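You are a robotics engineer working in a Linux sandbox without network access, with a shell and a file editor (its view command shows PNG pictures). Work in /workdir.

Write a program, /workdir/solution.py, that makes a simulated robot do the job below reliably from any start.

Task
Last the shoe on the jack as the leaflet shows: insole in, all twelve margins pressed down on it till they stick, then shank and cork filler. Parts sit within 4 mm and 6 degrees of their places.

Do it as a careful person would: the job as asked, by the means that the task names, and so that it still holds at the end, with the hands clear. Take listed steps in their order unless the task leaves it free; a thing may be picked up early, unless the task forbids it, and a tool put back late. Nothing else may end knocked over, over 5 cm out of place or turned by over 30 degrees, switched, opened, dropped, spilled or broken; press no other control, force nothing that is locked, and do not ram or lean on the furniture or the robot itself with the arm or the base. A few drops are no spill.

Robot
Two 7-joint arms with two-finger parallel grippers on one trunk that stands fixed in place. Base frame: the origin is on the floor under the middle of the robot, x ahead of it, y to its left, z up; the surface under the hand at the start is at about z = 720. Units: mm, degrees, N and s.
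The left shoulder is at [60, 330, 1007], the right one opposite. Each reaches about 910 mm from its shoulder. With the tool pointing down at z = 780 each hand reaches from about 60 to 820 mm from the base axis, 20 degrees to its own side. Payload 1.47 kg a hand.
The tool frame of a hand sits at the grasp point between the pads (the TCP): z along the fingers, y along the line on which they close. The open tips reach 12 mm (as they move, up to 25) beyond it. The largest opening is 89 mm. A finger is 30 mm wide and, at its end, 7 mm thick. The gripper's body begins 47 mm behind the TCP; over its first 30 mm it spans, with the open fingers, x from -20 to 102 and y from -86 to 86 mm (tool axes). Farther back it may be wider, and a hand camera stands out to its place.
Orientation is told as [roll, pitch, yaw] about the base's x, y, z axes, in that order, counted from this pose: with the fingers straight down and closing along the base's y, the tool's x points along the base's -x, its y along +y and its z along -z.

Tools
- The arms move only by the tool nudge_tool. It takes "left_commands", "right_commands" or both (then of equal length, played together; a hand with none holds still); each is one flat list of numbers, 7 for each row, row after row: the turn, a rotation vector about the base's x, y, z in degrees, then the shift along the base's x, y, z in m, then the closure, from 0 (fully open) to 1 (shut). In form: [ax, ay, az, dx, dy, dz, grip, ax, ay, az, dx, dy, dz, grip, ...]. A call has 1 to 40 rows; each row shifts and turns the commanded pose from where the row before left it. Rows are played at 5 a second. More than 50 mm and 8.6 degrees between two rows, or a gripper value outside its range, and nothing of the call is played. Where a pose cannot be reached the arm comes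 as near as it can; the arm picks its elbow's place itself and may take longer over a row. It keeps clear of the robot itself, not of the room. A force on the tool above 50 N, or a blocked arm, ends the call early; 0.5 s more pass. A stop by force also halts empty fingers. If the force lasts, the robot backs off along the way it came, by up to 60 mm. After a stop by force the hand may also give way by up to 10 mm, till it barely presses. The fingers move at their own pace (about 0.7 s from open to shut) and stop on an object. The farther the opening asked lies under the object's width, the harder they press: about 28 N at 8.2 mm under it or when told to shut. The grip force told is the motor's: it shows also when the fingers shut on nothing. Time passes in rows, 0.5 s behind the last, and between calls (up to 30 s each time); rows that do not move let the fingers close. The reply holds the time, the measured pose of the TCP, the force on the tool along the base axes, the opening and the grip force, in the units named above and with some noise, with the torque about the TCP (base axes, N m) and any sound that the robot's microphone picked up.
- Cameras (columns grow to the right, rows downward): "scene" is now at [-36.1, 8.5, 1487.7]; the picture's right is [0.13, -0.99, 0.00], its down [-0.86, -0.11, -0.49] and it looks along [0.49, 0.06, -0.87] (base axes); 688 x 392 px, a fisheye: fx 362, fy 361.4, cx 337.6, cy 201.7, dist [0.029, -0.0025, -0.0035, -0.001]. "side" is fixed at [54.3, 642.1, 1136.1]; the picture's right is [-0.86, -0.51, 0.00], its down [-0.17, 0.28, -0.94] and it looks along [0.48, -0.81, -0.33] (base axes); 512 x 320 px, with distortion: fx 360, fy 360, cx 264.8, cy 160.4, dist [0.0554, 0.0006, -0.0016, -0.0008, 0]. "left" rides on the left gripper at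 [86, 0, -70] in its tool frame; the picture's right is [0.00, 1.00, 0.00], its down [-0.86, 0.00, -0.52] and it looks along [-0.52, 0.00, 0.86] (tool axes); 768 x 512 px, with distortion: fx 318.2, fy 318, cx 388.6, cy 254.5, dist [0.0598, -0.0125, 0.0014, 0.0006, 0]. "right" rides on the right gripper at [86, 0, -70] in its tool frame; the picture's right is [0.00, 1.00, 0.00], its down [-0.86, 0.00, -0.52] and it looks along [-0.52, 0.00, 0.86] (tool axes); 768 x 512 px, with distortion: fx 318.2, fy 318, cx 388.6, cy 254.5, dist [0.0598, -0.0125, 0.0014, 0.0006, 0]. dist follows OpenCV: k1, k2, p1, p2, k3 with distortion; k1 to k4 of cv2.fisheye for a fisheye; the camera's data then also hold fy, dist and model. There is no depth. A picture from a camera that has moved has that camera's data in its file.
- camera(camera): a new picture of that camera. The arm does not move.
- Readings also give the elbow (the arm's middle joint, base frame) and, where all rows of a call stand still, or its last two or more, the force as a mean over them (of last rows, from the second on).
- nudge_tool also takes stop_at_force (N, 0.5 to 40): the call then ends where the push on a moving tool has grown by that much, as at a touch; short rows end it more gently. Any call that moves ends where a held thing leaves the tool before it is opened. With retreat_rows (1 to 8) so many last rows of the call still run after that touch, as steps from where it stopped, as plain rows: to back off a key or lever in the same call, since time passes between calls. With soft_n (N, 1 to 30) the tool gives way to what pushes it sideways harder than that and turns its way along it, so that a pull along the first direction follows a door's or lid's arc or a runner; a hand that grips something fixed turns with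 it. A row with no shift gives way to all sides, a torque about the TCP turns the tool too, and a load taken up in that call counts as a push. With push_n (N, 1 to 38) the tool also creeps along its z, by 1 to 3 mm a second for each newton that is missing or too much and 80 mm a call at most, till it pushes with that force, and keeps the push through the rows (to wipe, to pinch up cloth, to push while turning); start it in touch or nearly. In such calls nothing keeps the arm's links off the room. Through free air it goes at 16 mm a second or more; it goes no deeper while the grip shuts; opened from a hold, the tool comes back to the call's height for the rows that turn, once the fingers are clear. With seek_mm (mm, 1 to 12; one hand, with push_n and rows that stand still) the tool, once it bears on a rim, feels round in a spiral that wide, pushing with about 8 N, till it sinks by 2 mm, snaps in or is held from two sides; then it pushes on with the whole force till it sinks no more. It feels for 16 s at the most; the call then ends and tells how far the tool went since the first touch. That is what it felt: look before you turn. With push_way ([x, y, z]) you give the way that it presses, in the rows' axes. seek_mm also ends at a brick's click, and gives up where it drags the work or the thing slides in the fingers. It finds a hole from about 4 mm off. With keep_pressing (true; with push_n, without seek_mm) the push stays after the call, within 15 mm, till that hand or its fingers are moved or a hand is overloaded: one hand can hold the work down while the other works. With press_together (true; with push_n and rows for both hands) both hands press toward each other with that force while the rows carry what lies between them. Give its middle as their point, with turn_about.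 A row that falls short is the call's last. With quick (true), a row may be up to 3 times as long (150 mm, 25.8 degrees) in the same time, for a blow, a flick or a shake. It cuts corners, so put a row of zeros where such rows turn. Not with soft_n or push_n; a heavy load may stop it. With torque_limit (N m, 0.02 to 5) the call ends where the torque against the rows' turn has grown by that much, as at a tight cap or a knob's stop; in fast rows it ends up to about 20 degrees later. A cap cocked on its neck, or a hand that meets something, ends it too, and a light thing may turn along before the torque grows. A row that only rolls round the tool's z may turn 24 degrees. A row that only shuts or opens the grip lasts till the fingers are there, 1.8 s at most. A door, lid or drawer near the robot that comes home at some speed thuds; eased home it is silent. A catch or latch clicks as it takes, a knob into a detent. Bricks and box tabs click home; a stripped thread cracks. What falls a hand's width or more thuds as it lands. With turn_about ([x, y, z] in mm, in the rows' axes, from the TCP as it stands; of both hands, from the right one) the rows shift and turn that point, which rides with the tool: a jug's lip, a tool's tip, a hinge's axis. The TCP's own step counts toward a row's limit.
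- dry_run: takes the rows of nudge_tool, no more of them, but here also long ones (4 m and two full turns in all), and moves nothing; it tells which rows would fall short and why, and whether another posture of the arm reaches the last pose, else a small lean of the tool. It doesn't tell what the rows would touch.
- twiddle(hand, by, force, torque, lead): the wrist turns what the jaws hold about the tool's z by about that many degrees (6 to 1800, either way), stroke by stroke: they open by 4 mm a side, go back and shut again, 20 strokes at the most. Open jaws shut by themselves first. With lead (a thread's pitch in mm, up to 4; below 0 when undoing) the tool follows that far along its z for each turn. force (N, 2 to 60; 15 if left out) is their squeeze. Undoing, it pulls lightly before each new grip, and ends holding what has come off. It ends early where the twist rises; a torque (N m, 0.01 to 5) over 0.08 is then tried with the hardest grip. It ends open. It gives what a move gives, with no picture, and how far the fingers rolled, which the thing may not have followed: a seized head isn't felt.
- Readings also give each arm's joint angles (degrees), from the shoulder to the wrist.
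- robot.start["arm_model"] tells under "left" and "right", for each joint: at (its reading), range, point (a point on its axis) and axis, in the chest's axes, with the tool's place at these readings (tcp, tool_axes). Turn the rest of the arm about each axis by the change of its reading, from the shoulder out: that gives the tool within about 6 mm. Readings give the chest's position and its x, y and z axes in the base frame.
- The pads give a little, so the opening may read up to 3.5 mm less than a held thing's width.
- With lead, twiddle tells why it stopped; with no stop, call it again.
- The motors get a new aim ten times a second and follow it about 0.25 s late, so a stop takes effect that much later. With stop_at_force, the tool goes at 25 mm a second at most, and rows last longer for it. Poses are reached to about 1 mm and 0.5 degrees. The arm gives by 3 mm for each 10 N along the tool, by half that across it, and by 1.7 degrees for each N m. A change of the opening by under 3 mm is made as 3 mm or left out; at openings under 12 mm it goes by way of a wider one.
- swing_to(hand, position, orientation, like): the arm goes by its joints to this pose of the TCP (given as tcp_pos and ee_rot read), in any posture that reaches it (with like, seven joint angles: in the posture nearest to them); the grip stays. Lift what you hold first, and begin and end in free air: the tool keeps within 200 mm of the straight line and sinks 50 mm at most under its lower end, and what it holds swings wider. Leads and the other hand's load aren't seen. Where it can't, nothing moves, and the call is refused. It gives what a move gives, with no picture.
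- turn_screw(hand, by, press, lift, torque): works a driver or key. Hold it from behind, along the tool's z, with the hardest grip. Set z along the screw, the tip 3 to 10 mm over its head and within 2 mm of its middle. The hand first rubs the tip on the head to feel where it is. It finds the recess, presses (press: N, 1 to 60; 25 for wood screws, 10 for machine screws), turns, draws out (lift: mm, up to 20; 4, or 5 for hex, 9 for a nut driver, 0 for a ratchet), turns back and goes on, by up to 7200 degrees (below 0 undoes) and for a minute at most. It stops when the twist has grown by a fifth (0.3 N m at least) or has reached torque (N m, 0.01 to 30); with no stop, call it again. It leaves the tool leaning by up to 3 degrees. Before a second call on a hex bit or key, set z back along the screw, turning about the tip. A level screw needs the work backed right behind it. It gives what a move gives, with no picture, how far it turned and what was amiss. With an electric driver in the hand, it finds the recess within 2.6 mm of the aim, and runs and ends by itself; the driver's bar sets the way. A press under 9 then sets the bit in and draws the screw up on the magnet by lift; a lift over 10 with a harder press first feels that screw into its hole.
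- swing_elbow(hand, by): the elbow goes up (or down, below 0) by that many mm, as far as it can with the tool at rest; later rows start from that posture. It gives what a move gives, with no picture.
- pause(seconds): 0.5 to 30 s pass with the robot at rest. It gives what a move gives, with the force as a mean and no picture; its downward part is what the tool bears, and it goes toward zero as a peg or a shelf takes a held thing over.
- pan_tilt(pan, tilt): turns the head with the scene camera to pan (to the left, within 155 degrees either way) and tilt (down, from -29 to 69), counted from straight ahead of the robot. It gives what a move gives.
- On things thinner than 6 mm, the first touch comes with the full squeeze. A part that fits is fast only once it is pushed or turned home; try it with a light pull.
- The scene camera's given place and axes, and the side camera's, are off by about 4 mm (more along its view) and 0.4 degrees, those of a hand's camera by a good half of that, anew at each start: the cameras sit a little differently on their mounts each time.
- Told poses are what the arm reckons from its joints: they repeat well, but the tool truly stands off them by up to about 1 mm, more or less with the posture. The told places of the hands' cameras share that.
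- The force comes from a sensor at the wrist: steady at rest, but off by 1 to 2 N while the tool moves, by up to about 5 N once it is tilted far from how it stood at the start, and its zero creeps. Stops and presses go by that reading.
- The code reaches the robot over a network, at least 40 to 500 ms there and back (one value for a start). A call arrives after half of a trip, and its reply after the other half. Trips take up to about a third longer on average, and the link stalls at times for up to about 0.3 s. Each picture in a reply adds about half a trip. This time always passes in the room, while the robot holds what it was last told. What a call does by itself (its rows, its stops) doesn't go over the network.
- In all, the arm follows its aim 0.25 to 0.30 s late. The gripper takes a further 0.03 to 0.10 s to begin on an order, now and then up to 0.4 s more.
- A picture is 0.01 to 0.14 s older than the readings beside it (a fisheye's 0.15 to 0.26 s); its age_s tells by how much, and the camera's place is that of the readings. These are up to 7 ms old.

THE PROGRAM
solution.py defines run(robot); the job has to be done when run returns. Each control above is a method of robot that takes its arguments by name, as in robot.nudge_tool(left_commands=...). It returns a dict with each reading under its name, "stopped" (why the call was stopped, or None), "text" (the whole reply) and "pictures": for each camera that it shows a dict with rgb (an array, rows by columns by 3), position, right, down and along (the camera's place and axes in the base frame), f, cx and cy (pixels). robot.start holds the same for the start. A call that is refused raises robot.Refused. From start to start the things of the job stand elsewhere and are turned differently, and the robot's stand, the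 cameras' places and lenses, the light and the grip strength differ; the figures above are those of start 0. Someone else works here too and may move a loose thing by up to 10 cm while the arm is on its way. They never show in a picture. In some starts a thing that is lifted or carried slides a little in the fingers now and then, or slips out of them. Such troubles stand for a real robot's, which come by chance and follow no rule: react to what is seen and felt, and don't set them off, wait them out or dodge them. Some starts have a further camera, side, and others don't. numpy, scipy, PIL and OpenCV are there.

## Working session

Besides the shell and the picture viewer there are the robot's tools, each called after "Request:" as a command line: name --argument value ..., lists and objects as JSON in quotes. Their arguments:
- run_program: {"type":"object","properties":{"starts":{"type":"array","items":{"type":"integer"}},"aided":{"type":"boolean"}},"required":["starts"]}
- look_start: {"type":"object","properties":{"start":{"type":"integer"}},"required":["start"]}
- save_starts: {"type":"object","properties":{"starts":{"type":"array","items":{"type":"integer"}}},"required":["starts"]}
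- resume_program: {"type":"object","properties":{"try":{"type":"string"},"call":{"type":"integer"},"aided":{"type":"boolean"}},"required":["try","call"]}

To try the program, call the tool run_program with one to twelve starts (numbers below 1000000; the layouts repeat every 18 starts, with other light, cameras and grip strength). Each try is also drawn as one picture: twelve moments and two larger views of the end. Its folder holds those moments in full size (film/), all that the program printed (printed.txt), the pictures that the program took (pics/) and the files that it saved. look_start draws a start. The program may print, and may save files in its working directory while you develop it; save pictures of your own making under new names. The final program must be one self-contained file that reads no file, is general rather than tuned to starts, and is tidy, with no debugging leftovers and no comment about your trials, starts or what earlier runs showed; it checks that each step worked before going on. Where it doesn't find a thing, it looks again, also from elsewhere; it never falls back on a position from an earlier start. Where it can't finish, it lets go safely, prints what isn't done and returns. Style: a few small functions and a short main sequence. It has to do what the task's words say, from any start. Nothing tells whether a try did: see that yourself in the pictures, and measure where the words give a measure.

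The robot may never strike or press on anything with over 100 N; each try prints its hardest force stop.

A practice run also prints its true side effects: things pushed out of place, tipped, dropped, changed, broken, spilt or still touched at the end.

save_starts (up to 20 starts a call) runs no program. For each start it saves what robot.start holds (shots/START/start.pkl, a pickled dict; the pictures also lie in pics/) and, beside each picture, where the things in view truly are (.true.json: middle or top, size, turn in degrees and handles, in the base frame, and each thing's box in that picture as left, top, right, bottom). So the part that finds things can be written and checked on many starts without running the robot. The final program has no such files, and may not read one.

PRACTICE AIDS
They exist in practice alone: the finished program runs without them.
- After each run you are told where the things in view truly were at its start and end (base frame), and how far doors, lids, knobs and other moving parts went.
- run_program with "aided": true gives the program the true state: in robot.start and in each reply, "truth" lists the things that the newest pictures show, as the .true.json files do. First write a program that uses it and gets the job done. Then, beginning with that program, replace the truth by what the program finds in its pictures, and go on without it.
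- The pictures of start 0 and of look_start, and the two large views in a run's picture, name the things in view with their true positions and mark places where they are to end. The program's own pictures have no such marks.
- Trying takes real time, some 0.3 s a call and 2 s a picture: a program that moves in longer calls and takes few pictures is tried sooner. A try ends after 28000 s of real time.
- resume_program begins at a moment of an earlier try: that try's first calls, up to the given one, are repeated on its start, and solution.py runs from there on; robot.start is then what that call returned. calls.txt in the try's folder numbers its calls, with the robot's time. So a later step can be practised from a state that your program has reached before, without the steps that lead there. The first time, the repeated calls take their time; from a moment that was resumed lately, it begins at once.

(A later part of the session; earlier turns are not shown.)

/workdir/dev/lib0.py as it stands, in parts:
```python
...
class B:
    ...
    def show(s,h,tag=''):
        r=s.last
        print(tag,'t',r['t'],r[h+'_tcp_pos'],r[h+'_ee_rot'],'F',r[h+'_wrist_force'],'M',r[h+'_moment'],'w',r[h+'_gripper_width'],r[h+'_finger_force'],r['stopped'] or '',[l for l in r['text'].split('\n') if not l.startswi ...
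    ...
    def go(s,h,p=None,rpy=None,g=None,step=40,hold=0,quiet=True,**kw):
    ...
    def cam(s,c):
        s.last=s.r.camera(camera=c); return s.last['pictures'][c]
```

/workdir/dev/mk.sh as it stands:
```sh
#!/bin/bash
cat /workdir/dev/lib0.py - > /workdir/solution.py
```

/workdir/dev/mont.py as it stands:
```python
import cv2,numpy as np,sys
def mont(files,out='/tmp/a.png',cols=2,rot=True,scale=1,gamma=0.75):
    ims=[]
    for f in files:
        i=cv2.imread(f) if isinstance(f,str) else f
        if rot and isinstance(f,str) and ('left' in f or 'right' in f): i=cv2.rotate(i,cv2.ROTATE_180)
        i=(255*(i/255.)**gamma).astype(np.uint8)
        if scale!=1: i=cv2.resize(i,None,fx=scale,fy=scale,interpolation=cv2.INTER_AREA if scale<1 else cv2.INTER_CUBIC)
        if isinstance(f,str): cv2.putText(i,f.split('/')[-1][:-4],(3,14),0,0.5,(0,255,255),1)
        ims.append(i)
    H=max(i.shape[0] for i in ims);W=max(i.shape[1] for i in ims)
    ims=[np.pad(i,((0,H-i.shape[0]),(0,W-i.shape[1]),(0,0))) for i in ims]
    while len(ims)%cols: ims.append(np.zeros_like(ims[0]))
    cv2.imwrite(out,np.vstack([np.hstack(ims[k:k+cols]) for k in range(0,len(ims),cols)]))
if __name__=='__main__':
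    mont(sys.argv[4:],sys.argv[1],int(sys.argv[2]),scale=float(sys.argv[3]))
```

View /tmp/a.png

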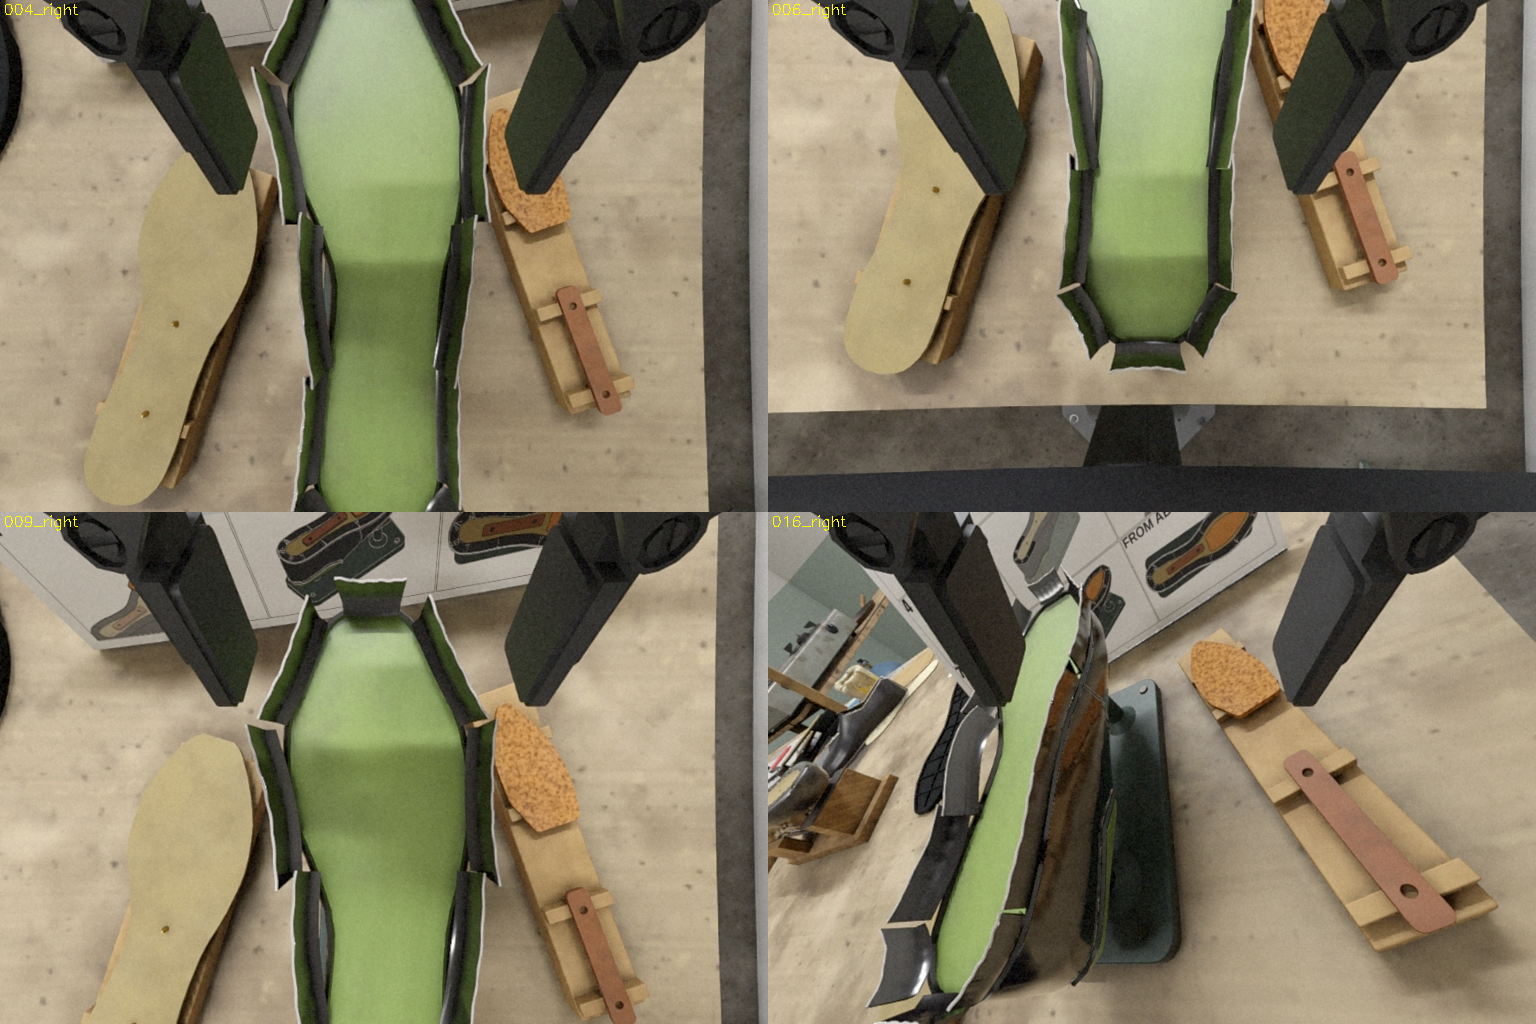

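View /tmp/b.png

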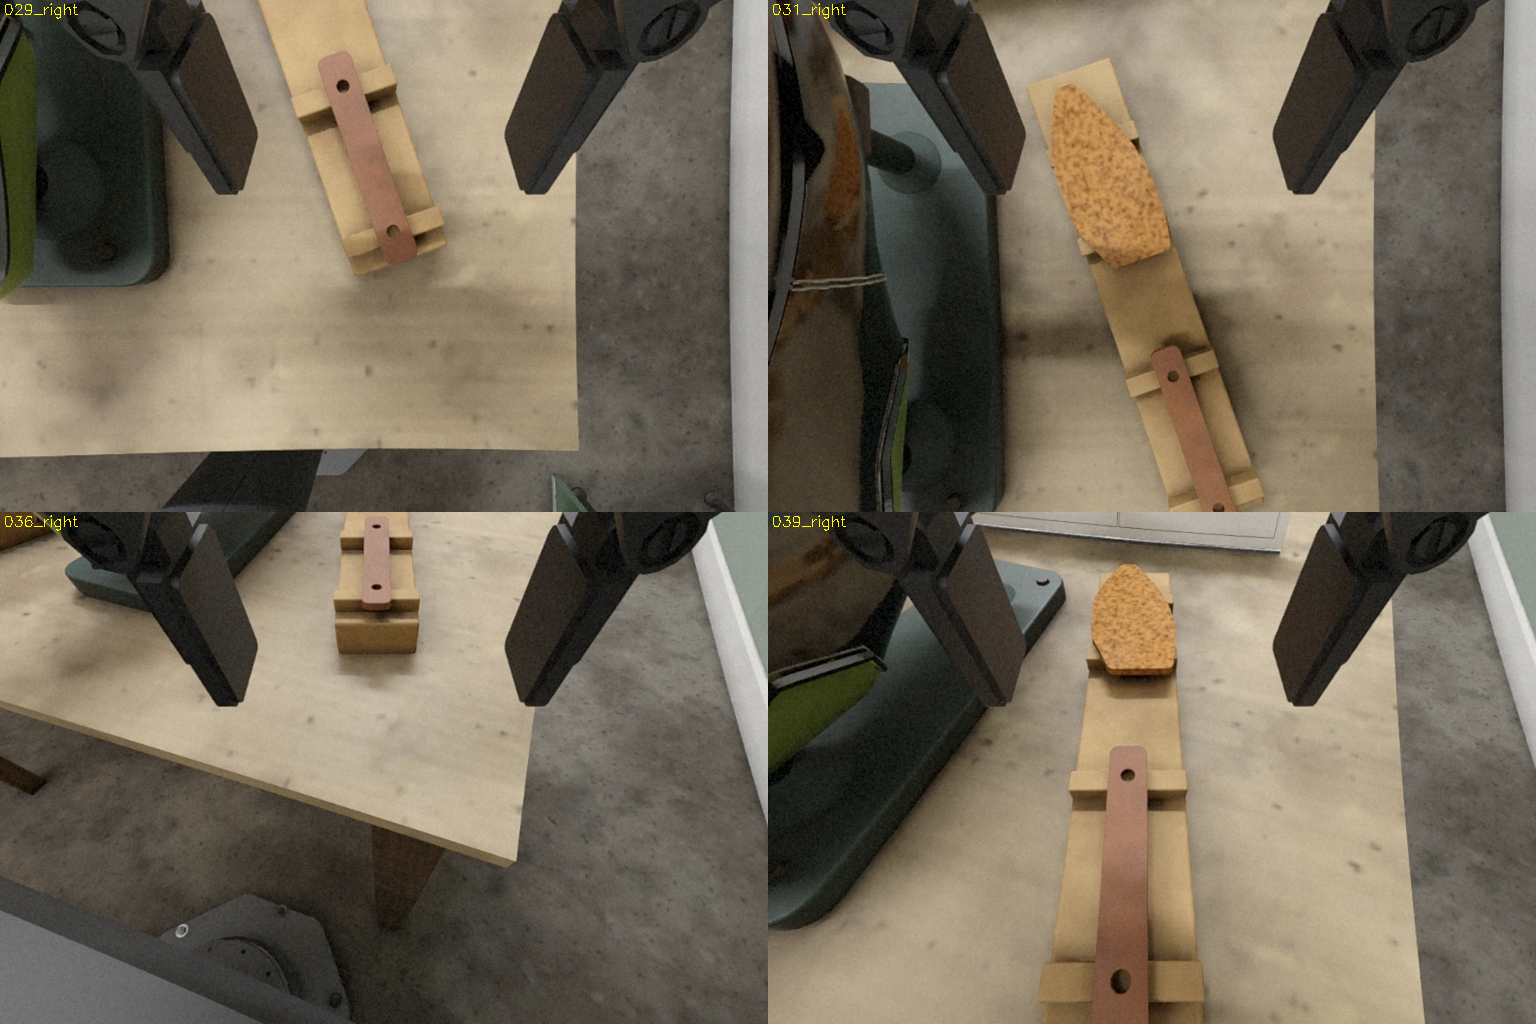

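```bash
cd /workdir && cat > dev/vis.py <<'E'
import cv2,numpy as np,json
def load(f):
    p=json.load(open(f[:-4]+'.json'))
    for k in('position','right','down','along','dist'): p[k]=np.array(p[k],float)
    p['rgb']=cv2.imread(f)[:,:,::-1].copy()
    return p
def project(p,X):
    d=np.asarray(X,float)-p['position']
    z=np.maximum(d@p['along'],1e-3);x=d@p['right']/z;y=d@p['down']/z
    k=p['dist']
    if p['model']=='fisheye':
        r=np.maximum(np.hypot(x,y),1e-9);t=np.arctan(r);t2=t*t
        s=t*(1+t2*(k[0]+t2*(k[1]+t2*(k[2]+t2*k[3]))))/r
        x,y=x*s,y*s
    else:
        r2=np.minimum(x*x+y*y,3.);s=1+r2*(k[0]+r2*(k[1]+r2*k[4]))
        x,y=x*s+2*k[2]*x*y+k[3]*(r2+2*x*x),y*s+k[2]*(r2+2*y*y)+2*k[3]*x*y
    return np.stack([p['cx']+p['f']*x,p['cy']+p['fy']*y],-1)
def ortho(p,c,yaw,z,L,W,res):
    """columns along the local x, rows down = -local y"""
    u=np.arange(-L/2,L/2+1e-6,res);v=-np.arange(-W/2,W/2+1e-6,res)
    U,V=np.meshgrid(u,v);a=np.radians(yaw)
    X=np.stack([c[0]+U*np.cos(a)-V*np.sin(a),c[1]+U*np.sin(a)+V*np.cos(a),np.full_like(U,z)],-1)
    q=project(p,X).astype(np.float32)
    return cv2.remap(p['rgb'],q[...,0],q[...,1],cv2.INTER_CUBIC)
def grid(im,L,W,res,step=10,gamma=0.7):
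    im=(255*(im[:,:,::-1]/255.)**gamma).astype(np.uint8).copy()
    for u in np.arange(-(L//2//step)*step,L/2+1,step):
        for v in np.arange(-(W//2//step)*step,W/2+1,step):
            cv2.circle(im,(int(round((u+L/2)/res)),int(round((W/2-v)/res))),2 if (u%50==0 and v%50==0) else 1,(0,0,255) if (u==0 or v==0) else (255,0,0),-1)
    return im
E
python3 - <<'E'
import sys;sys.path.insert(0,'dev')
from vis import *
P='runs/003_start0/pics/'
ims=[grid(ortho(load(P+f+'_right.png'),[462.5,-23.5],0.6,832,340,130,0.25),340,130,0.25) for f in['004','011','013']]
cv2.imwrite('/tmp/a.png',np.vstack(ims))
E
```

```text
(no output)
```

View /tmp/a.png

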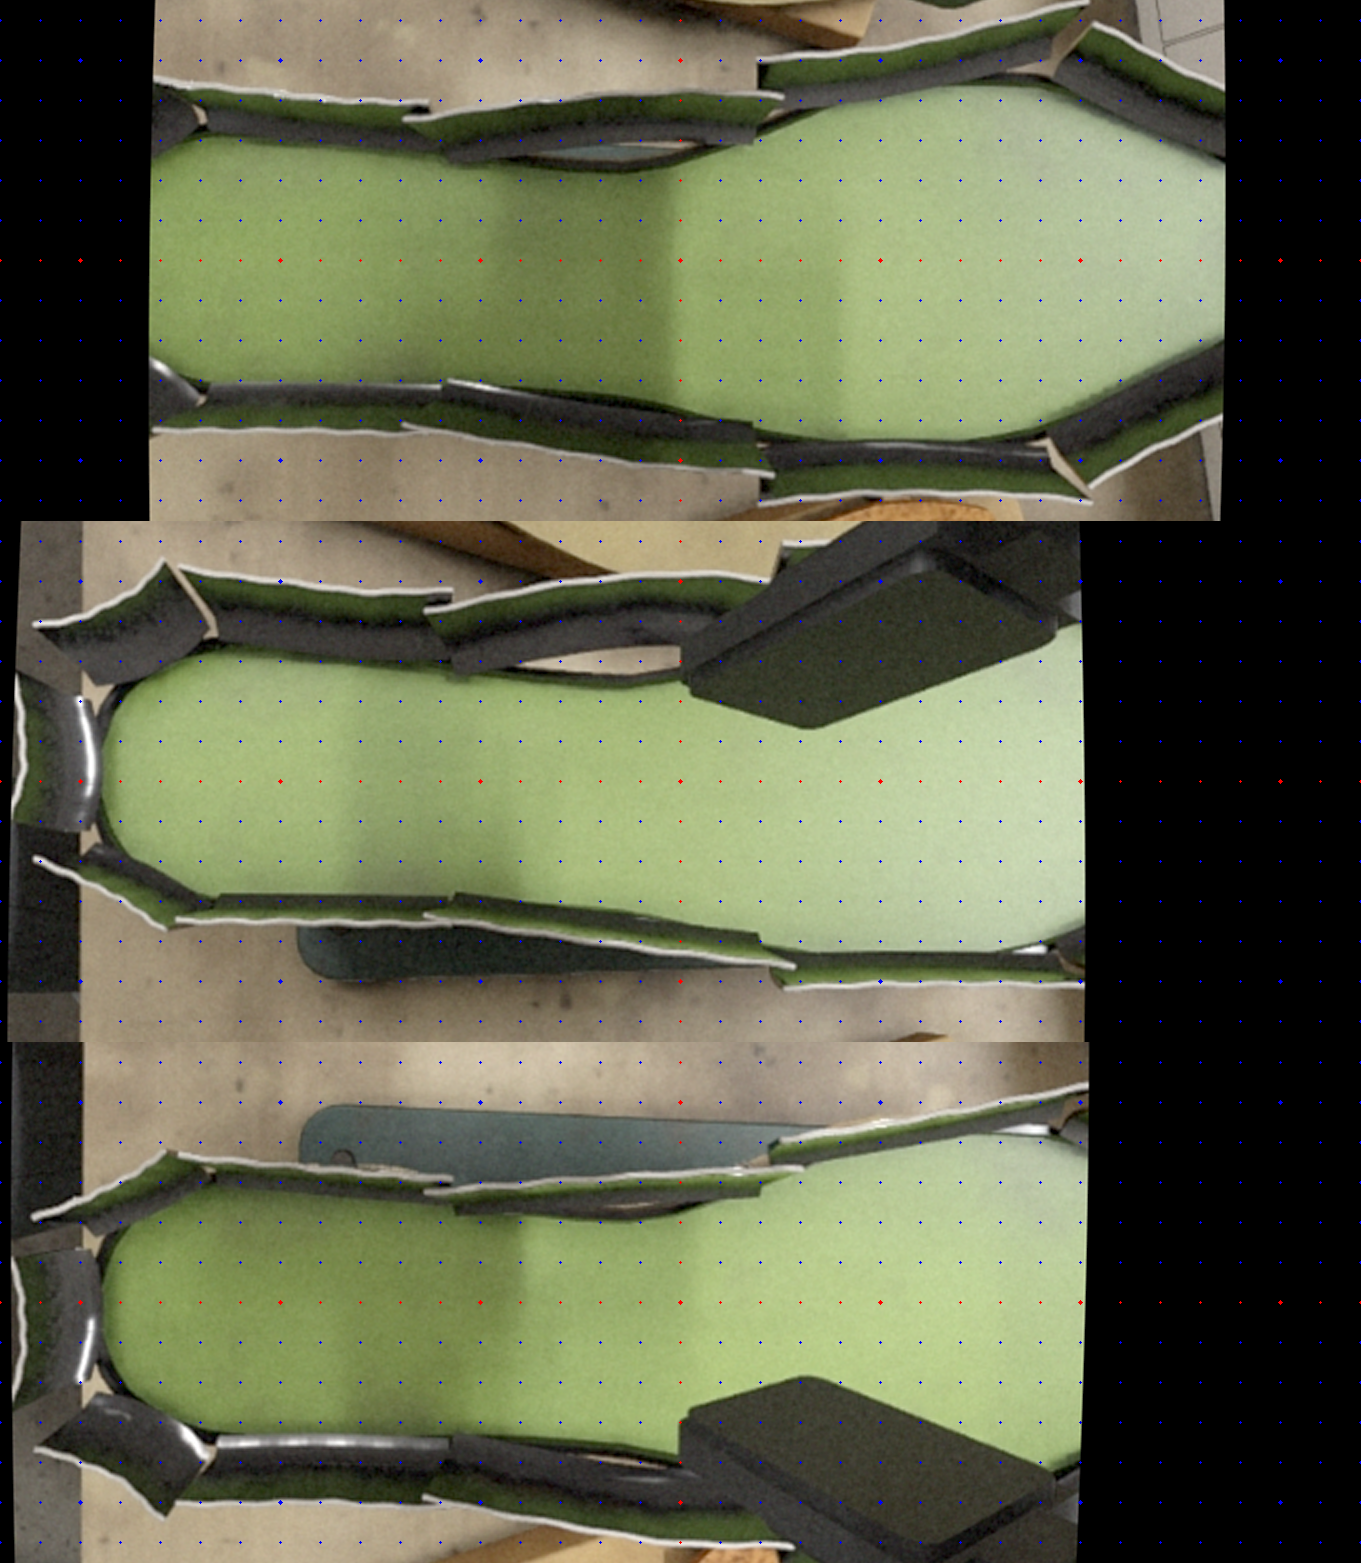

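```bash
cd /workdir && python3 - <<'E'
import sys;sys.path.insert(0,'dev')
from vis import *
from mont import mont
P='runs/003_start0/pics/'
ims=[grid(ortho(load(P+f+'_left.png'),[416,131],-17,753,340,110,0.25),340,110,0.25) for f in['044']]
ims+=[grid(ortho(load(P+f+'_right.png'),[461.5,-161],19,754,340,70,0.25),340,70,0.25) for f in['026','031']]
cv2.imwrite('/tmp/a.png',np.vstack(ims))
mont([P+f for f in['053_left.png','056_left.png','069_left.png','076_left.png']],'/tmp/b.png')
E
```

```text
(no output)
```

View /tmp/a.png

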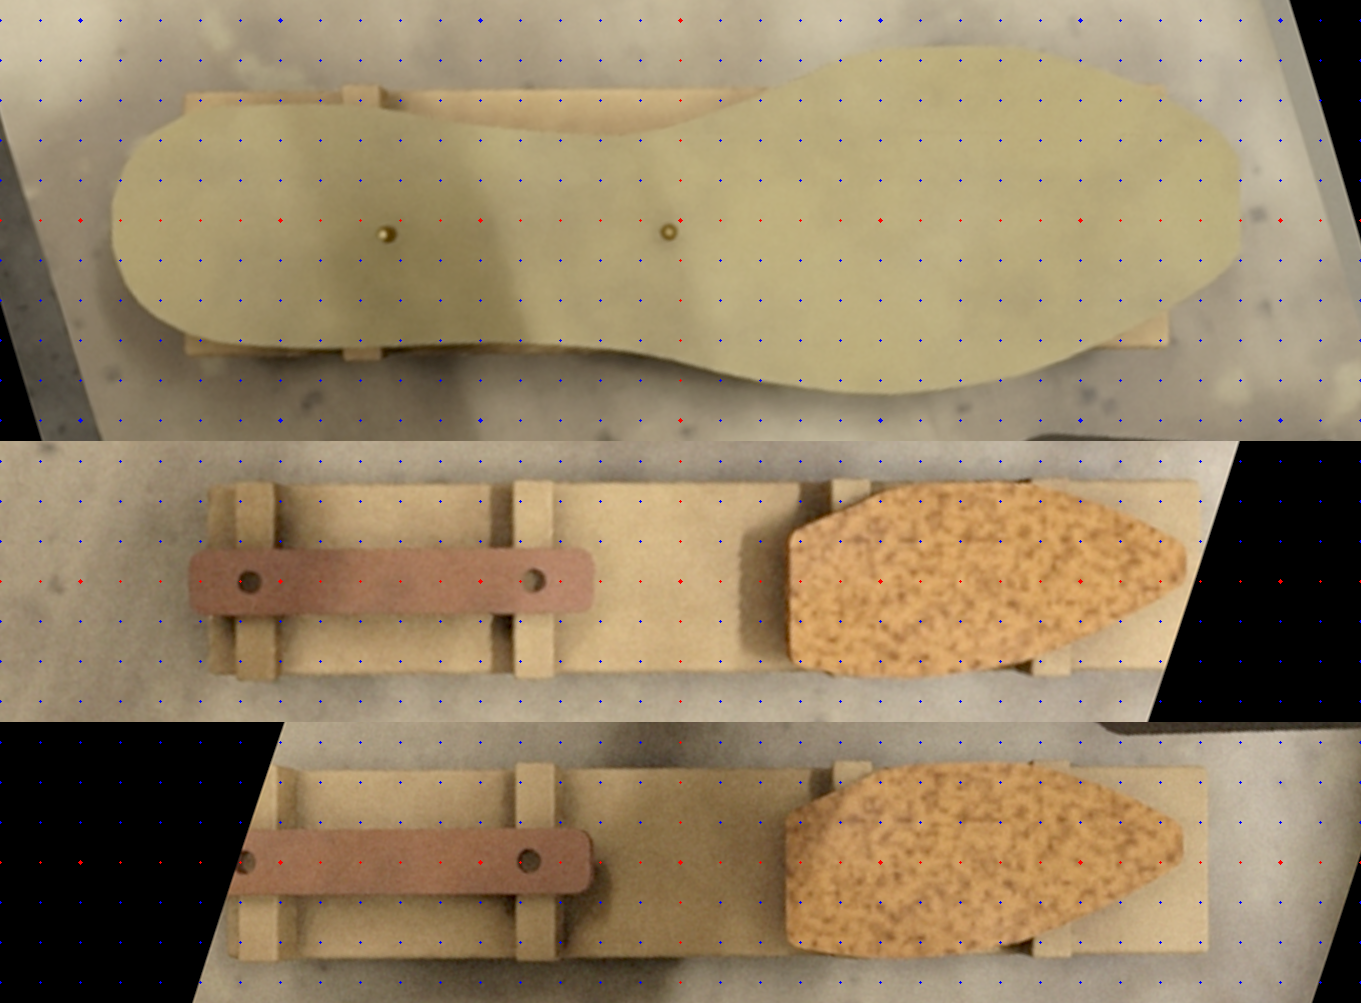

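View /tmp/b.png

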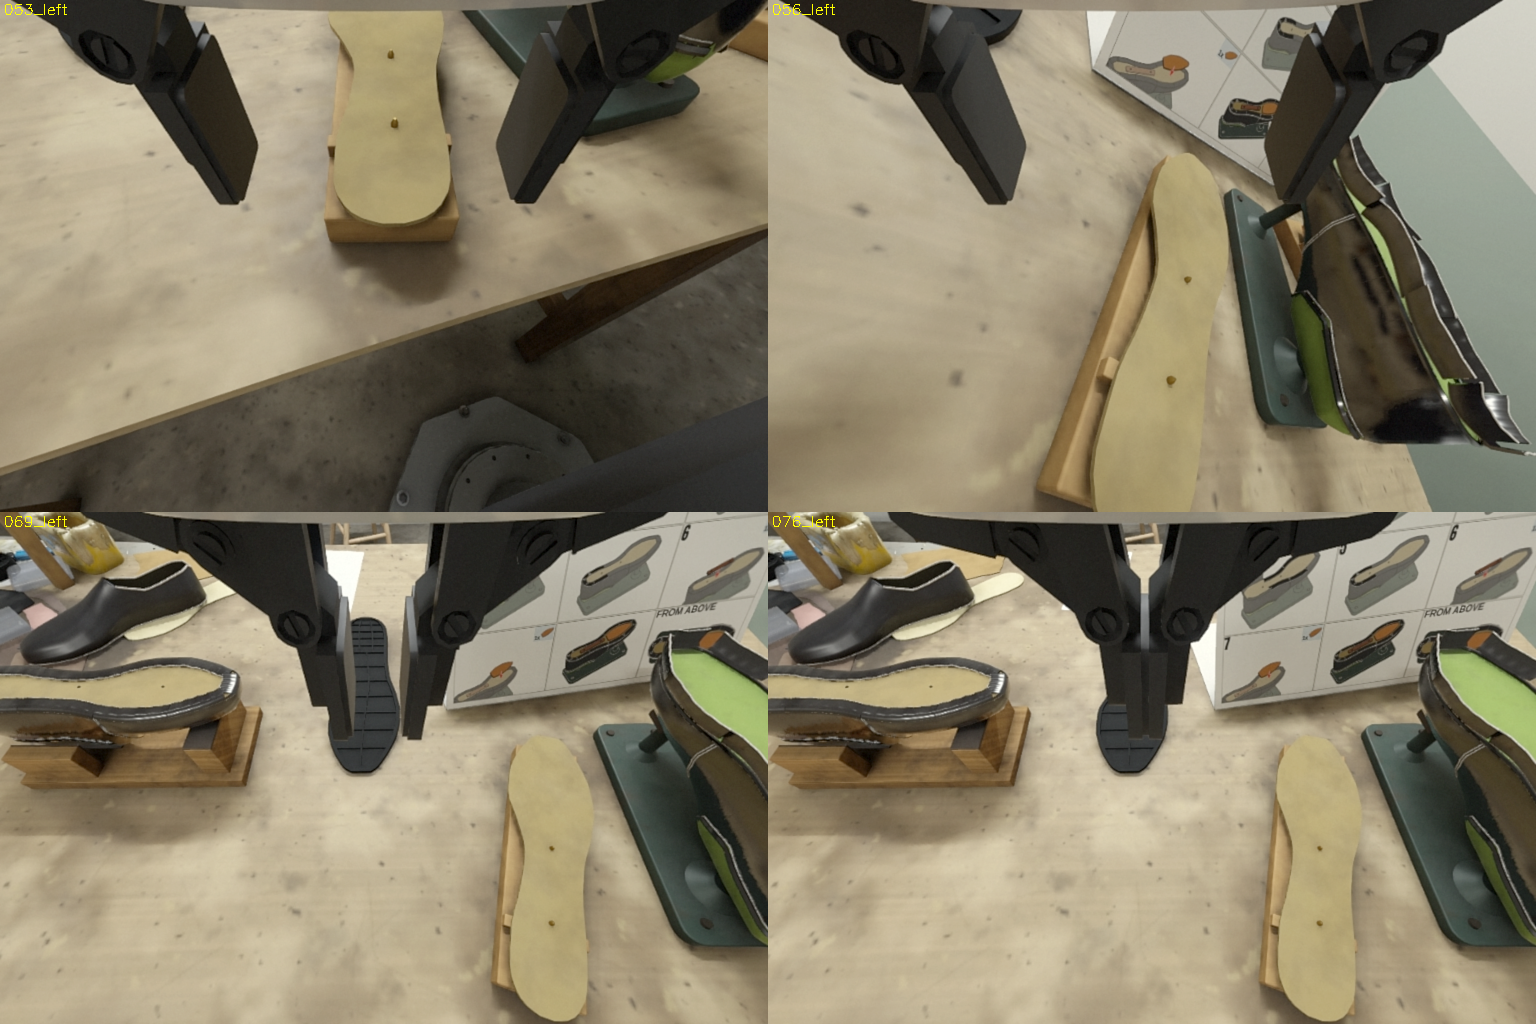

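```bash
cd /workdir && dev/mk.sh <<'E'
def touch(b,h,d=20,f=2,tag=''):
    p=b.st[h][0]
    b.go(h,p-[0,0,d],step=1.0,stop_at_force=f)
    b.last=b.r.pause(seconds=0.5); b.show(h,'   '+tag)
def run(robot):
    b=B(robot)
    h='left'
    b.go('right',[400,-300,1030],[0,0,0])
    for g in [0,0.2,0.4,0.6,0.8,0.95,1]:
        b.go(h,[380,300,790],[0,0,0],g=g,hold=3)
        b.go(h,[380,300,750 if g else 742])
        touch(b,h,tag='table g%.2f'%g)
    b.go(h,[380,300,900])
    b.go(h,[490,108,900]); b.go(h,[490,108,788]); touch(b,h,tag='insole')
    b.go(h,[490,108,800]); b.go(h,[412,129,800]); b.go(h,[412,129,790]); touch(b,h,tag='rivet')
    b.go(h,[412,129,930]); b.go(h,[520,-25,930]); b.go(h,[520,-25,867]); touch(b,h,tag='last')
    b.go(h,[520,-25,880]); b.go(h,[380,-25,880]); b.go(h,[380,-25,867]); touch(b,h,tag='last heel')
    # outward push on the inner waist margin
    b.go(h,[380,-25,868]); b.go(h,[443,-15,868]); 
    for k in range(8):
        b.go(h,[443,-8+1.5*k,868],step=1,hold=3,stop_at_force=6); b.show(h,'out'); 
        r=b.cam(h); print([ (t['name'],t['now']) for t in b.last['truth'] if 'inner waist' in t['name']] if not isinstance(b.last['truth'],dict) else b.last['truth'].keys())
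        if abs(b.last['left_wrist_force'][1])>4: break
    b.go(h,[443,-20,868]); b.go(h,[443,-20,1000])
E
```

```text
(no output)
```

Request:
run_program --starts '[0]' --aided true

```text
start 0: the program crashed; ended at 89 s after 53 calls; force stops 1, the hardest at 50 N; side effects: none; picture: runs/004_start0/film.png
truly, at the start (base frame, mm): riveted insole board middle [416.0, 131.0, 754.0], turned -17.0 degrees; wooden shank middle [392.0, -185.0, 752.0], turned 19.0 degrees; cork filler middle [531.0, -137.0, 752.0], turned 19.0 degrees; jack shoe inner waist margin middle [443.0, 8.0, 848.0], turned to 102.0 degrees (shut 0.0, open 102.0); jack shoe inner ball margin middle [512.0, 22.0, 849.0], turned to 102.0 degrees (shut 0.0, open 102.0); jack shoe inner quarter margin middle [379.0, 9.0, 847.0], turned to 102.0 degrees (shut 0.0, open 102.0); jack shoe inner heel corner margin middle [334.0, 6.0, 847.0], turned to 102.0 degrees (shut 0.0, open 102.0); jack shoe inner toe margin middle [575.0, 14.0, 847.0], turned to 102.0 degrees (shut 0.0, open 102.0); jack shoe heel back margin middle [316.0, -25.0, 847.0], turned to 102.0 degrees (shut 0.0, open 102.0); jack shoe outer waist margin middle [443.0, -65.0, 847.0], turned to 102.0 degrees (shut 0.0, open 102.0); jack shoe outer quarter margin middle [378.0, -61.0, 846.0], turned to 102.0 degrees (shut 0.0, open 102.0); jack shoe outer heel corner margin middle [334.0, -55.0, 847.0], turned to 102.0 degrees (shut 0.0, open 102.0); insole rest middle [416.0, 131.0, 735.0], turned -17.0 degrees; jack shoe outer ball margin middle [514.0, -74.0, 848.0], turned to 102.0 degrees (shut 0.0, open 102.0); jack shoe toe tip margin middle [608.0, -22.0, 846.0], turned to 102.0 degrees (shut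 0.0, open 102.0); jack shoe outer toe margin middle [575.0, -58.0, 847.0], turned to 102.0 degrees (shut 0.0, open 102.0)
truly, at the end (base frame, mm): riveted insole board middle [416.0, 130.0, 754.0], turned -17.0 degrees; wooden shank middle [392.0, -185.0, 752.0], turned 19.0 degrees; cork filler middle [531.0, -137.0, 752.0], turned 19.0 degrees; jack shoe inner waist margin middle [443.0, 8.0, 848.0], turned to 102.0 degrees (shut 0.0, open 102.0); jack shoe outer waist margin middle [443.0, -65.0, 847.0], turned to 102.0 degrees (shut 0.0, open 102.0); jack shoe inner quarter margin middle [379.0, 9.0, 847.0], turned to 102.0 degrees (shut 0.0, open 102.0); jack shoe inner ball margin middle [512.0, 22.0, 849.0], turned to 102.0 degrees (shut 0.0, open 102.0); jack shoe outer quarter margin middle [378.0, -61.0, 846.0], turned to 102.0 degrees (shut 0.0, open 102.0); jack shoe outer ball margin middle [514.0, -74.0, 848.0], turned to 102.0 degrees (shut 0.0, open 102.0); jack shoe inner heel corner margin middle [334.0, 6.0, 847.0], turned to 102.0 degrees (shut 0.0, open 102.0); jack shoe outer heel corner margin middle [334.0, -55.0, 847.0], turned to 102.0 degrees (shut 0.0, open 102.0); jack shoe heel back margin middle [316.0, -25.0, 847.0], turned to 102.0 degrees (shut 0.0, open 102.0); jack shoe inner toe margin middle [575.0, 14.0, 847.0], turned to 102.0 degrees (shut 0.0, open 102.0); jack shoe outer toe margin middle [575.0, -58.0, 847.0], turned to 102.0 degrees (shut 0.0, open 102.0); jack shoe toe tip margin middle [608.0, -22.0, 846.0], turned to 102.0 degrees (shut 0.0, open 102.0); insole rest middle [416.0, 131.0, 735.0], turned -17.0 degrees
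truly, parts that move: jack shoe inner waist margin turns from 0 (shut) to 102 (open) degrees: 102 at the start, 102 to 102 on the way, 102 at the end; jack shoe inner ball margin turns from 0 (shut) to 102 (open) degrees: 102 at the start, 102 to 102 on the way, 102 at the end; jack shoe inner quarter margin turns from 0 (shut) to 102 (open) degrees: 102 at the start, 102 to 102 on the way, 102 at the end; jack shoe inner heel corner margin turns from 0 (shut) to 102 (open) degrees: 102 at the start, 102 to 102 on the way, 102 at the end; jack shoe inner toe margin turns from 0 (shut) to 102 (open) degrees: 102 at the start, 102 to 102 on the way, 102 at the end; jack shoe heel back margin turns from 0 (shut) to 102 (open) degrees: 102 at the start, 102 to 102 on the way, 102 at the end; jack shoe outer waist margin turns from 0 (shut) to 102 (open) degrees: 102 at the start, 102 to 102 on the way, 102 at the end; jack shoe outer quarter margin turns from 0 (shut) to 102 (open) degrees: 102 at the start, 102 to 102 on the way, 102 at the end
 [0.0, 0.0, 0.0] w 0.0 0.0  ['stops so far: 1, the hardest at 50 N']
 t 65.8 [412.1, 128.8, 782.1] [0.0, -0.1, -0.1] F [-0.1, -0.2, 0.5] M [0.0, -0.03, 0.0] w 0.0 0.8 stopped in row 10 (left hand): the force on the tool changed by as much as was asked; the commanded pose now lies on the row's line, as far along as the tool got ['stops so far: 1, the hardest at 50 N', "stopped in row 10 (left hand): the force on the tool changed by as much as was asked; the commanded pose now lies on the row's line, as far along as the tool got"]
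   rivet t 67.0 [412.1, 128.8, 782.1] [0.0, -0.1, -0.1] F [0.0, -0.2, 0.3] M [0.0, 0.01, 0.01] w 0.0 0.3  ['stops so far: 1, the hardest at 50 N']
 t 74.7 [519.5, -25.3, 859.6] [0.0, -0.1, -0.2] F [0.0, 0.1, 0.4] M [0.03, 0.0, 0.01] w 0.0 0.0 stopped in row 11 (left hand): the force on the tool changed by as much as was asked; the commanded pose now lies on the row's line, as far along as the tool got ['stops so far: 1, the hardest at 50 N', "stopped in row 11 (left hand): the force on the tool changed by as much as was asked; the commanded pose now lies on the row's line, as far along as the tool got"]
   last t 76.0 [519.6, -25.3, 859.6] [0.0, -0.1, -0.1] F [0.0, -0.1, 0.0] M [0.03, 0.0, 0.01] w 0.0 0.0  ['stops so far: 1, the hardest at 50 N']
 t 82.5 [380.5, -24.9, 859.1] [0.0, 0.0, -0.1] F [0.2, -0.1, 0.2] M [0.02, 0.0, 0.01] w 0.0 0.1 stopped in row 10 (left hand): the force on the tool changed by as much as was asked; the commanded pose now lies on the row's line, as far along as the tool got ['stops so far: 1, the hardest at 50 N', "stopped in row 10 (left hand): the force on the tool changed by as much as was asked; the commanded pose now lies on the row's line, as far along as the tool got"]
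   last heel t 83.8 [380.5, -24.9, 859.1] [0.0, 0.0, -0.1] F [0.1, 0.0, 0.0] M [0.02, 0.01, 0.01] w 0.0 0.0  ['stops so far: 1, the hardest at 50 N']
out t 88.7 [442.9, -8.5, 868.1] [0.0, -0.1, -0.1] F [0.1, -0.3, -0.2] M [0.05, -0.01, 0.02] w 0.0 0.1  ['stops so far: 1, the hardest at 50 N']
[('jack shoe inner waist margin', 102.0)]
Traceback (most recent call last):
  File "solution.py", line 48, in run
    if abs(b.last['left_wrist_force'][1])>4: break
           ~~~~~~^^^^^^^^^^^^^^^^^^^^
KeyError: 'left_wrist_force'
```

```bash
cd /workdir && cut -c1-260 runs/004_start0/printed.txt | grep -v '^ t'; grep '^ t' runs/004_start0/printed.txt | head -2
```

```text
   table g0.00 t 9.9 [379.9, 299.8, 732.0] [-0.1, 0.0, -0.2] F [-0.1, 0.1, 0.3] M [-0.03, -0.02, -0.01] w 88.7 0.1  
   table g0.20 t 17.5 [380.1, 300.4, 738.5] [0.0, -0.1, 0.1] F [0.1, -0.2, 0.4] M [0.02, 0.01, -0.01] w 70.9 0.5  
   table g0.40 t 24.4 [379.5, 300.5, 742.3] [-0.1, 0.2, 0.1] F [0.1, -0.1, 0.6] M [0.03, -0.04, 0.0] w 52.8 0.1  
   table g0.60 t 30.8 [380.2, 299.6, 744.4] [0.1, 0.0, 0.0] F [0.0, -0.5, 0.8] M [0.0, -0.02, 0.02] w 35.1 0.0  
   table g0.80 t 37.0 [379.8, 300.2, 745.3] [0.1, 0.0, 0.0] F [0.0, 0.0, 0.2] M [-0.01, 0.0, 0.0] w 17.3 0.0  
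   table g0.95 t 43.3 [379.9, 299.8, 745.0] [0.1, 0.0, 0.0] F [0.0, -0.1, -0.1] M [0.02, -0.01, 0.0] w 4.4 0.2  
   table g1.00 t 49.9 [380.5, 300.3, 744.5] [0.1, 0.0, -0.1] F [0.4, 0.0, 0.8] M [0.01, -0.02, -0.01] w 0.0 0.0  ['stops so far: 1, the hardest at 50 N']
   insole t 59.5 [489.2, 107.8, 778.3] [0.0, -0.1, -0.1] F [-0.1, 0.1, 0.1] M [0.0, 0.0, 0.0] w 0.0 0.0  ['stops so far: 1, the hardest at 50 N']
   rivet t 67.0 [412.1, 128.8, 782.1] [0.0, -0.1, -0.1] F [0.0, -0.2, 0.3] M [0.0, 0.01, 0.01] w 0.0 0.3  ['stops so far: 1, the hardest at 50 N']
   last t 76.0 [519.6, -25.3, 859.6] [0.0, -0.1, -0.1] F [0.0, -0.1, 0.0] M [0.03, 0.0, 0.01] w 0.0 0.0  ['stops so far: 1, the hardest at 50 N']
   last heel t 83.8 [380.5, -24.9, 859.1] [0.0, 0.0, -0.1] F [0.1, 0.0, 0.0] M [0.02, 0.01, 0.01] w 0.0 0.0  ['stops so far: 1, the hardest at 50 N']
out t 88.7 [442.9, -8.5, 868.1] [0.0, -0.1, -0.1] F [0.1, -0.3, -0.2] M [0.05, -0.01, 0.02] w 0.0 0.1  ['stops so far: 1, the hardest at 50 N']
[('jack shoe inner waist margin', 102.0)]
Traceback (most recent call last):
  File "solution.py", line 48, in run
    if abs(b.last['left_wrist_force'][1])>4: break
           ~~~~~~^^^^^^^^^^^^^^^^^^^^
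KeyError: 'left_wrist_force'
 t 8.7 [380.0, 299.7, 732.0] [-0.1, 0.0, -0.2] F [0.2, -0.3, 0.4] M [0.02, 0.02, -0.01] w 88.7 0.3 stopped in row 11 (left hand): the force on the tool changed by as much as was asked; the commanded pose now lies on the row's line, as far along as the tool got ["stopped in row 11 (left hand): the force on the tool changed by as much as was asked; the commanded pose now lies on the row's line, as far along as the tool got"]
 t 16.2 [380.2, 300.4, 738.4] [0.0, -0.1, 0.1] F [0.0, -0.2, 0.2] M [0.03, -0.02, -0.01] w 70.9 0.0 stopped in row 13 (left hand): the force on the tool changed by as much as was asked; the commanded pose now lies on the row's line, as far along as the tool got ["stopped in row 13 (left hand): the force on the tool changed by as much as was asked; the commanded pose now lies on the row's line, as far along as the tool got"]
```

```bash
cd /workdir && grep -n -m2 -B1 'hardest' runs/004_start0/printed.txt | cut -c1-500; sed -n 22,30p runs/004_start0/calls.txt
```

```text
12-   table g0.95 t 43.3 [379.9, 299.8, 745.0] [0.1, 0.0, 0.0] F [0.0, -0.1, -0.1] M [0.02, -0.01, 0.0] w 4.4 0.2  
13: t 48.6 [380.7, 300.3, 744.5] [0.0, 0.0, 0.0] F [0.4, 0.3, 0.6] M [0.0, 0.0, -0.01] w 0.0 0.1 stopped in row 8 (left hand): the force on the tool passed its limit at 50 N (the readings are from after the stop); the commanded pose is now the measured one ['stops so far: 1, the hardest at 50 N', 'stopped in row 8 (left hand): the force on the tool passed its limit at 50 N (the readings are from after the stop); the commanded pose is now the measured one']
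14:   table g1.00 t 49.9 [380.5, 300.3, 744.5] [0.1, 0.0, -0.1] F [0.4, 0.0, 0.8] M [0.01, -0.02, -0.01] w 0.0 0.0  ['stops so far: 1, the hardest at 50 N']
22 38.8 s nudge_tool
23 39.9 s nudge_tool
24 42.0 s nudge_tool
25 43.3 s pause
26 45.2 s nudge_tool
27 46.4 s nudge_tool
28 48.6 s nudge_tool
29 49.9 s pause
30 51.7 s nudge_tool
```

```bash
cd /workdir && cat > dev/outl.py <<'E'
import sys;sys.path.insert(0,'dev')
from vis import *
from scipy.ndimage import map_coordinates,gaussian_filter,gaussian_filter1d
from scipy.interpolate import splprep,splev
import pickle
P='runs/003_start0/pics/'
def resample(pts,step):
    q=np.vstack([pts,pts[:1]]);s=np.r_[0,np.cumsum(np.linalg.norm(np.diff(q,axis=0),axis=1))]
    t=np.linspace(0,s[-1],int(s[-1]/step),endpoint=False)
    return np.c_[np.interp(t,s,q[:,0]),np.interp(t,s,q[:,1])]
def snap(im,L,W,res,pts,rng,sm,blur=2,f=None):
    lab=cv2.cvtColor(im.astype(np.float32)/255,cv2.COLOR_RGB2Lab)
    ch=[gaussian_filter(c,blur) for c in f(lab)]
    for r in rng:
        pts=resample(pts,1.0);t=np.roll(pts,-2,0)-np.roll(pts,2,0);t/=np.linalg.norm(t,axis=1)[:,None];n=np.c_[t[:,1],-t[:,0]]
        o=np.arange(-r,r+.01,.1);Q=pts[:,None]+o[None,:,None]*n[:,None]
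        g=sum(np.gradient(gaussian_filter1d(map_coordinates(c,[(W/2-Q[...,1])/res,(Q[...,0]+L/2)/res],order=1),1.5,axis=0,mode='wrap'),axis=1)**2 for c in ch)
        d=o[g.argmax(1)]
        from scipy.ndimage import median_filter
        d=median_filter(d,5,mode='wrap')
        pts=gaussian_filter1d(pts+d[:,None]*n,sm,axis=0,mode='wrap')
    return pts
def px(a,L,W,res,y0=0): a=np.array(a,float);return np.c_[a[:,0]*res-L/2,W/2-(a[:,1]-y0)*res]
ins=px([(112,225),(118,185),(145,135),(190,110),(240,104),(330,105),(400,113),(480,125),(560,133),(620,135),(680,124),(760,92),(850,62),(920,47),(990,46),(1060,56),(1130,80),(1190,110),(1230,145),(1240,170),(1240,250),(1220,272),(1170,305),(1100,345),(1000,380),(900,394),(800,387),(700,366),(620,350),(520,343),(420,345),(320,348),(230,346),(170,328),(130,290)],340,110,.25)[::-1]
im=ortho(load(P+'044_left.png'),[416,131],-17,753.6,340,110,0.25)
ins=snap(im,340,110,.25,ins,[2,1,1],1.0,f=lambda l:[l[...,0]*.25,l[...,1]*2,l[...,2]])
g=grid(im,340,110,.25)
for u,v in ins: cv2.circle(g,(int((u+170)*4+.5),int((55-v)*4+.5)),1,(0,0,0),-1)
im2=ortho(load(P+'031_right.png'),[461.5,-161],19,754,340,70,0.25)
cork=px([(786,822),(830,795),(880,770),(940,762),(1020,764),(1080,778),(1140,800),(1178,822),(1184,845),(1176,868),(1100,908),(1030,940),(950,955),(860,957),(795,948),(786,935)],340,70,.25,722)[::-1]
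cork=snap(im2,340,70,.25,cork,[1.5,1,1],1.0,f=lambda l:[l[...,1],l[...,2]*.4])
g2=grid(im2,340,70,.25)
for u,v in cork: cv2.circle(g2,(int((u+170)*4+.5),int((35-v)*4+.5)),1,(0,0,0),-1)
print(ins.min(0),ins.max(0),np.ptp(ins,axis=0),cork.min(0),cork.max(0),np.ptp(cork,axis=0))
ci=(ins.min(0)+ins.max(0))/2
ins=(ins-ci); cork=(cork-(cork.min(0)+cork.max(0))/2)*98/np.ptp(cork[:,0])
pickle.dump(dict(ins=ins,cork=cork),open('dev/outl.pkl','wb'))
M=cv2.moments(ins.astype(np.float32));print('centroid',M['m10']/M['m00'],M['m01']/M['m00'],M['m00'],'ci',ci)
M=cv2.moments(cork.astype(np.float32));print('centroid',M['m10']/M['m00'],M['m01']/M['m00'],M['m00'])
for u in range(-130,140,10):
    a=ins[ins[:,1]>0];b=ins[ins[:,1]<0]
    print(u,round(np.interp(u,*a[np.argsort(a[:,0])].T),1),round(np.interp(u,*b[np.argsort(b[:,0])].T),1),end=' | ')
# fit cork into the inset outline
from scipy.optimize import least_squares
keep=cork[(cork[:,0]>-25)&(cork[:,0]<44)]
def dist(Q): return np.array([cv2.pointPolygonTest(ins.astype(np.float32),(float(a),float(b)),True) for a,b in Q])
r=least_squares(lambda x:dist(keep+x[:2])-x[2],[68,0,19],diff_step=1e-2,x_scale=1);print('\ncork place',r.x,np.std(r.fun))
for u,v in cork+r.x[:2]+ci: cv2.circle(g,(int((u+170)*4+.5),int((55-v)*4+.5)),1,(0,0,200),-1)
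cv2.imwrite('/tmp/a.png',np.vstack([g,g2]))
E
python3 dev/outl.py
```

```text
[-141.67912151  -43.35524637] [139.60574845  43.57733144] [281.28486996  86.93257781] [ 26.17518755 -23.89425469] [125.73003811  25.06301802] [99.55485056 48.95727271]
centroid 7.260808006367568 -1.188261711093557 17676.246078896776 ci [-1.03668653  0.11104253]
centroid -5.0319107368142335 0.32035248632388125 3678.6070670803606
-130 21.9 -23.9 | -120 27.0 -28.8 | -110 28.5 -31.0 | -100 28.8 -31.7 | -90 29.0 -32.3 | -80 28.6 -31.8 | -70 27.3 -31.7 | -60 25.3 -31.2 | -50 23.6 -30.8 | -40 22.7 -30.7 | -30 21.8 -31.3 | -20 21.2 -32.1 | -10 21.7 -33.3 | 0 23.7 -35.2 | 10 27.2 -37.8 | 20 30.7 -40.0 | 30 35.1 -41.5 | 40 39.7 -42.8 | 50 42.3 -43.4 | 60 43.2 -42.8 | 70 43.4 -41.7 | 80 43.2 -39.9 | 90 42.0 -37.3 | 100 39.3 -33.3 | 110 35.9 -28.8 | 120 33.6 -23.5 | 130 25.8 -17.6 | 
cork place [72.82489835  0.20348802 19.14036799] 0.1693576780464287
```

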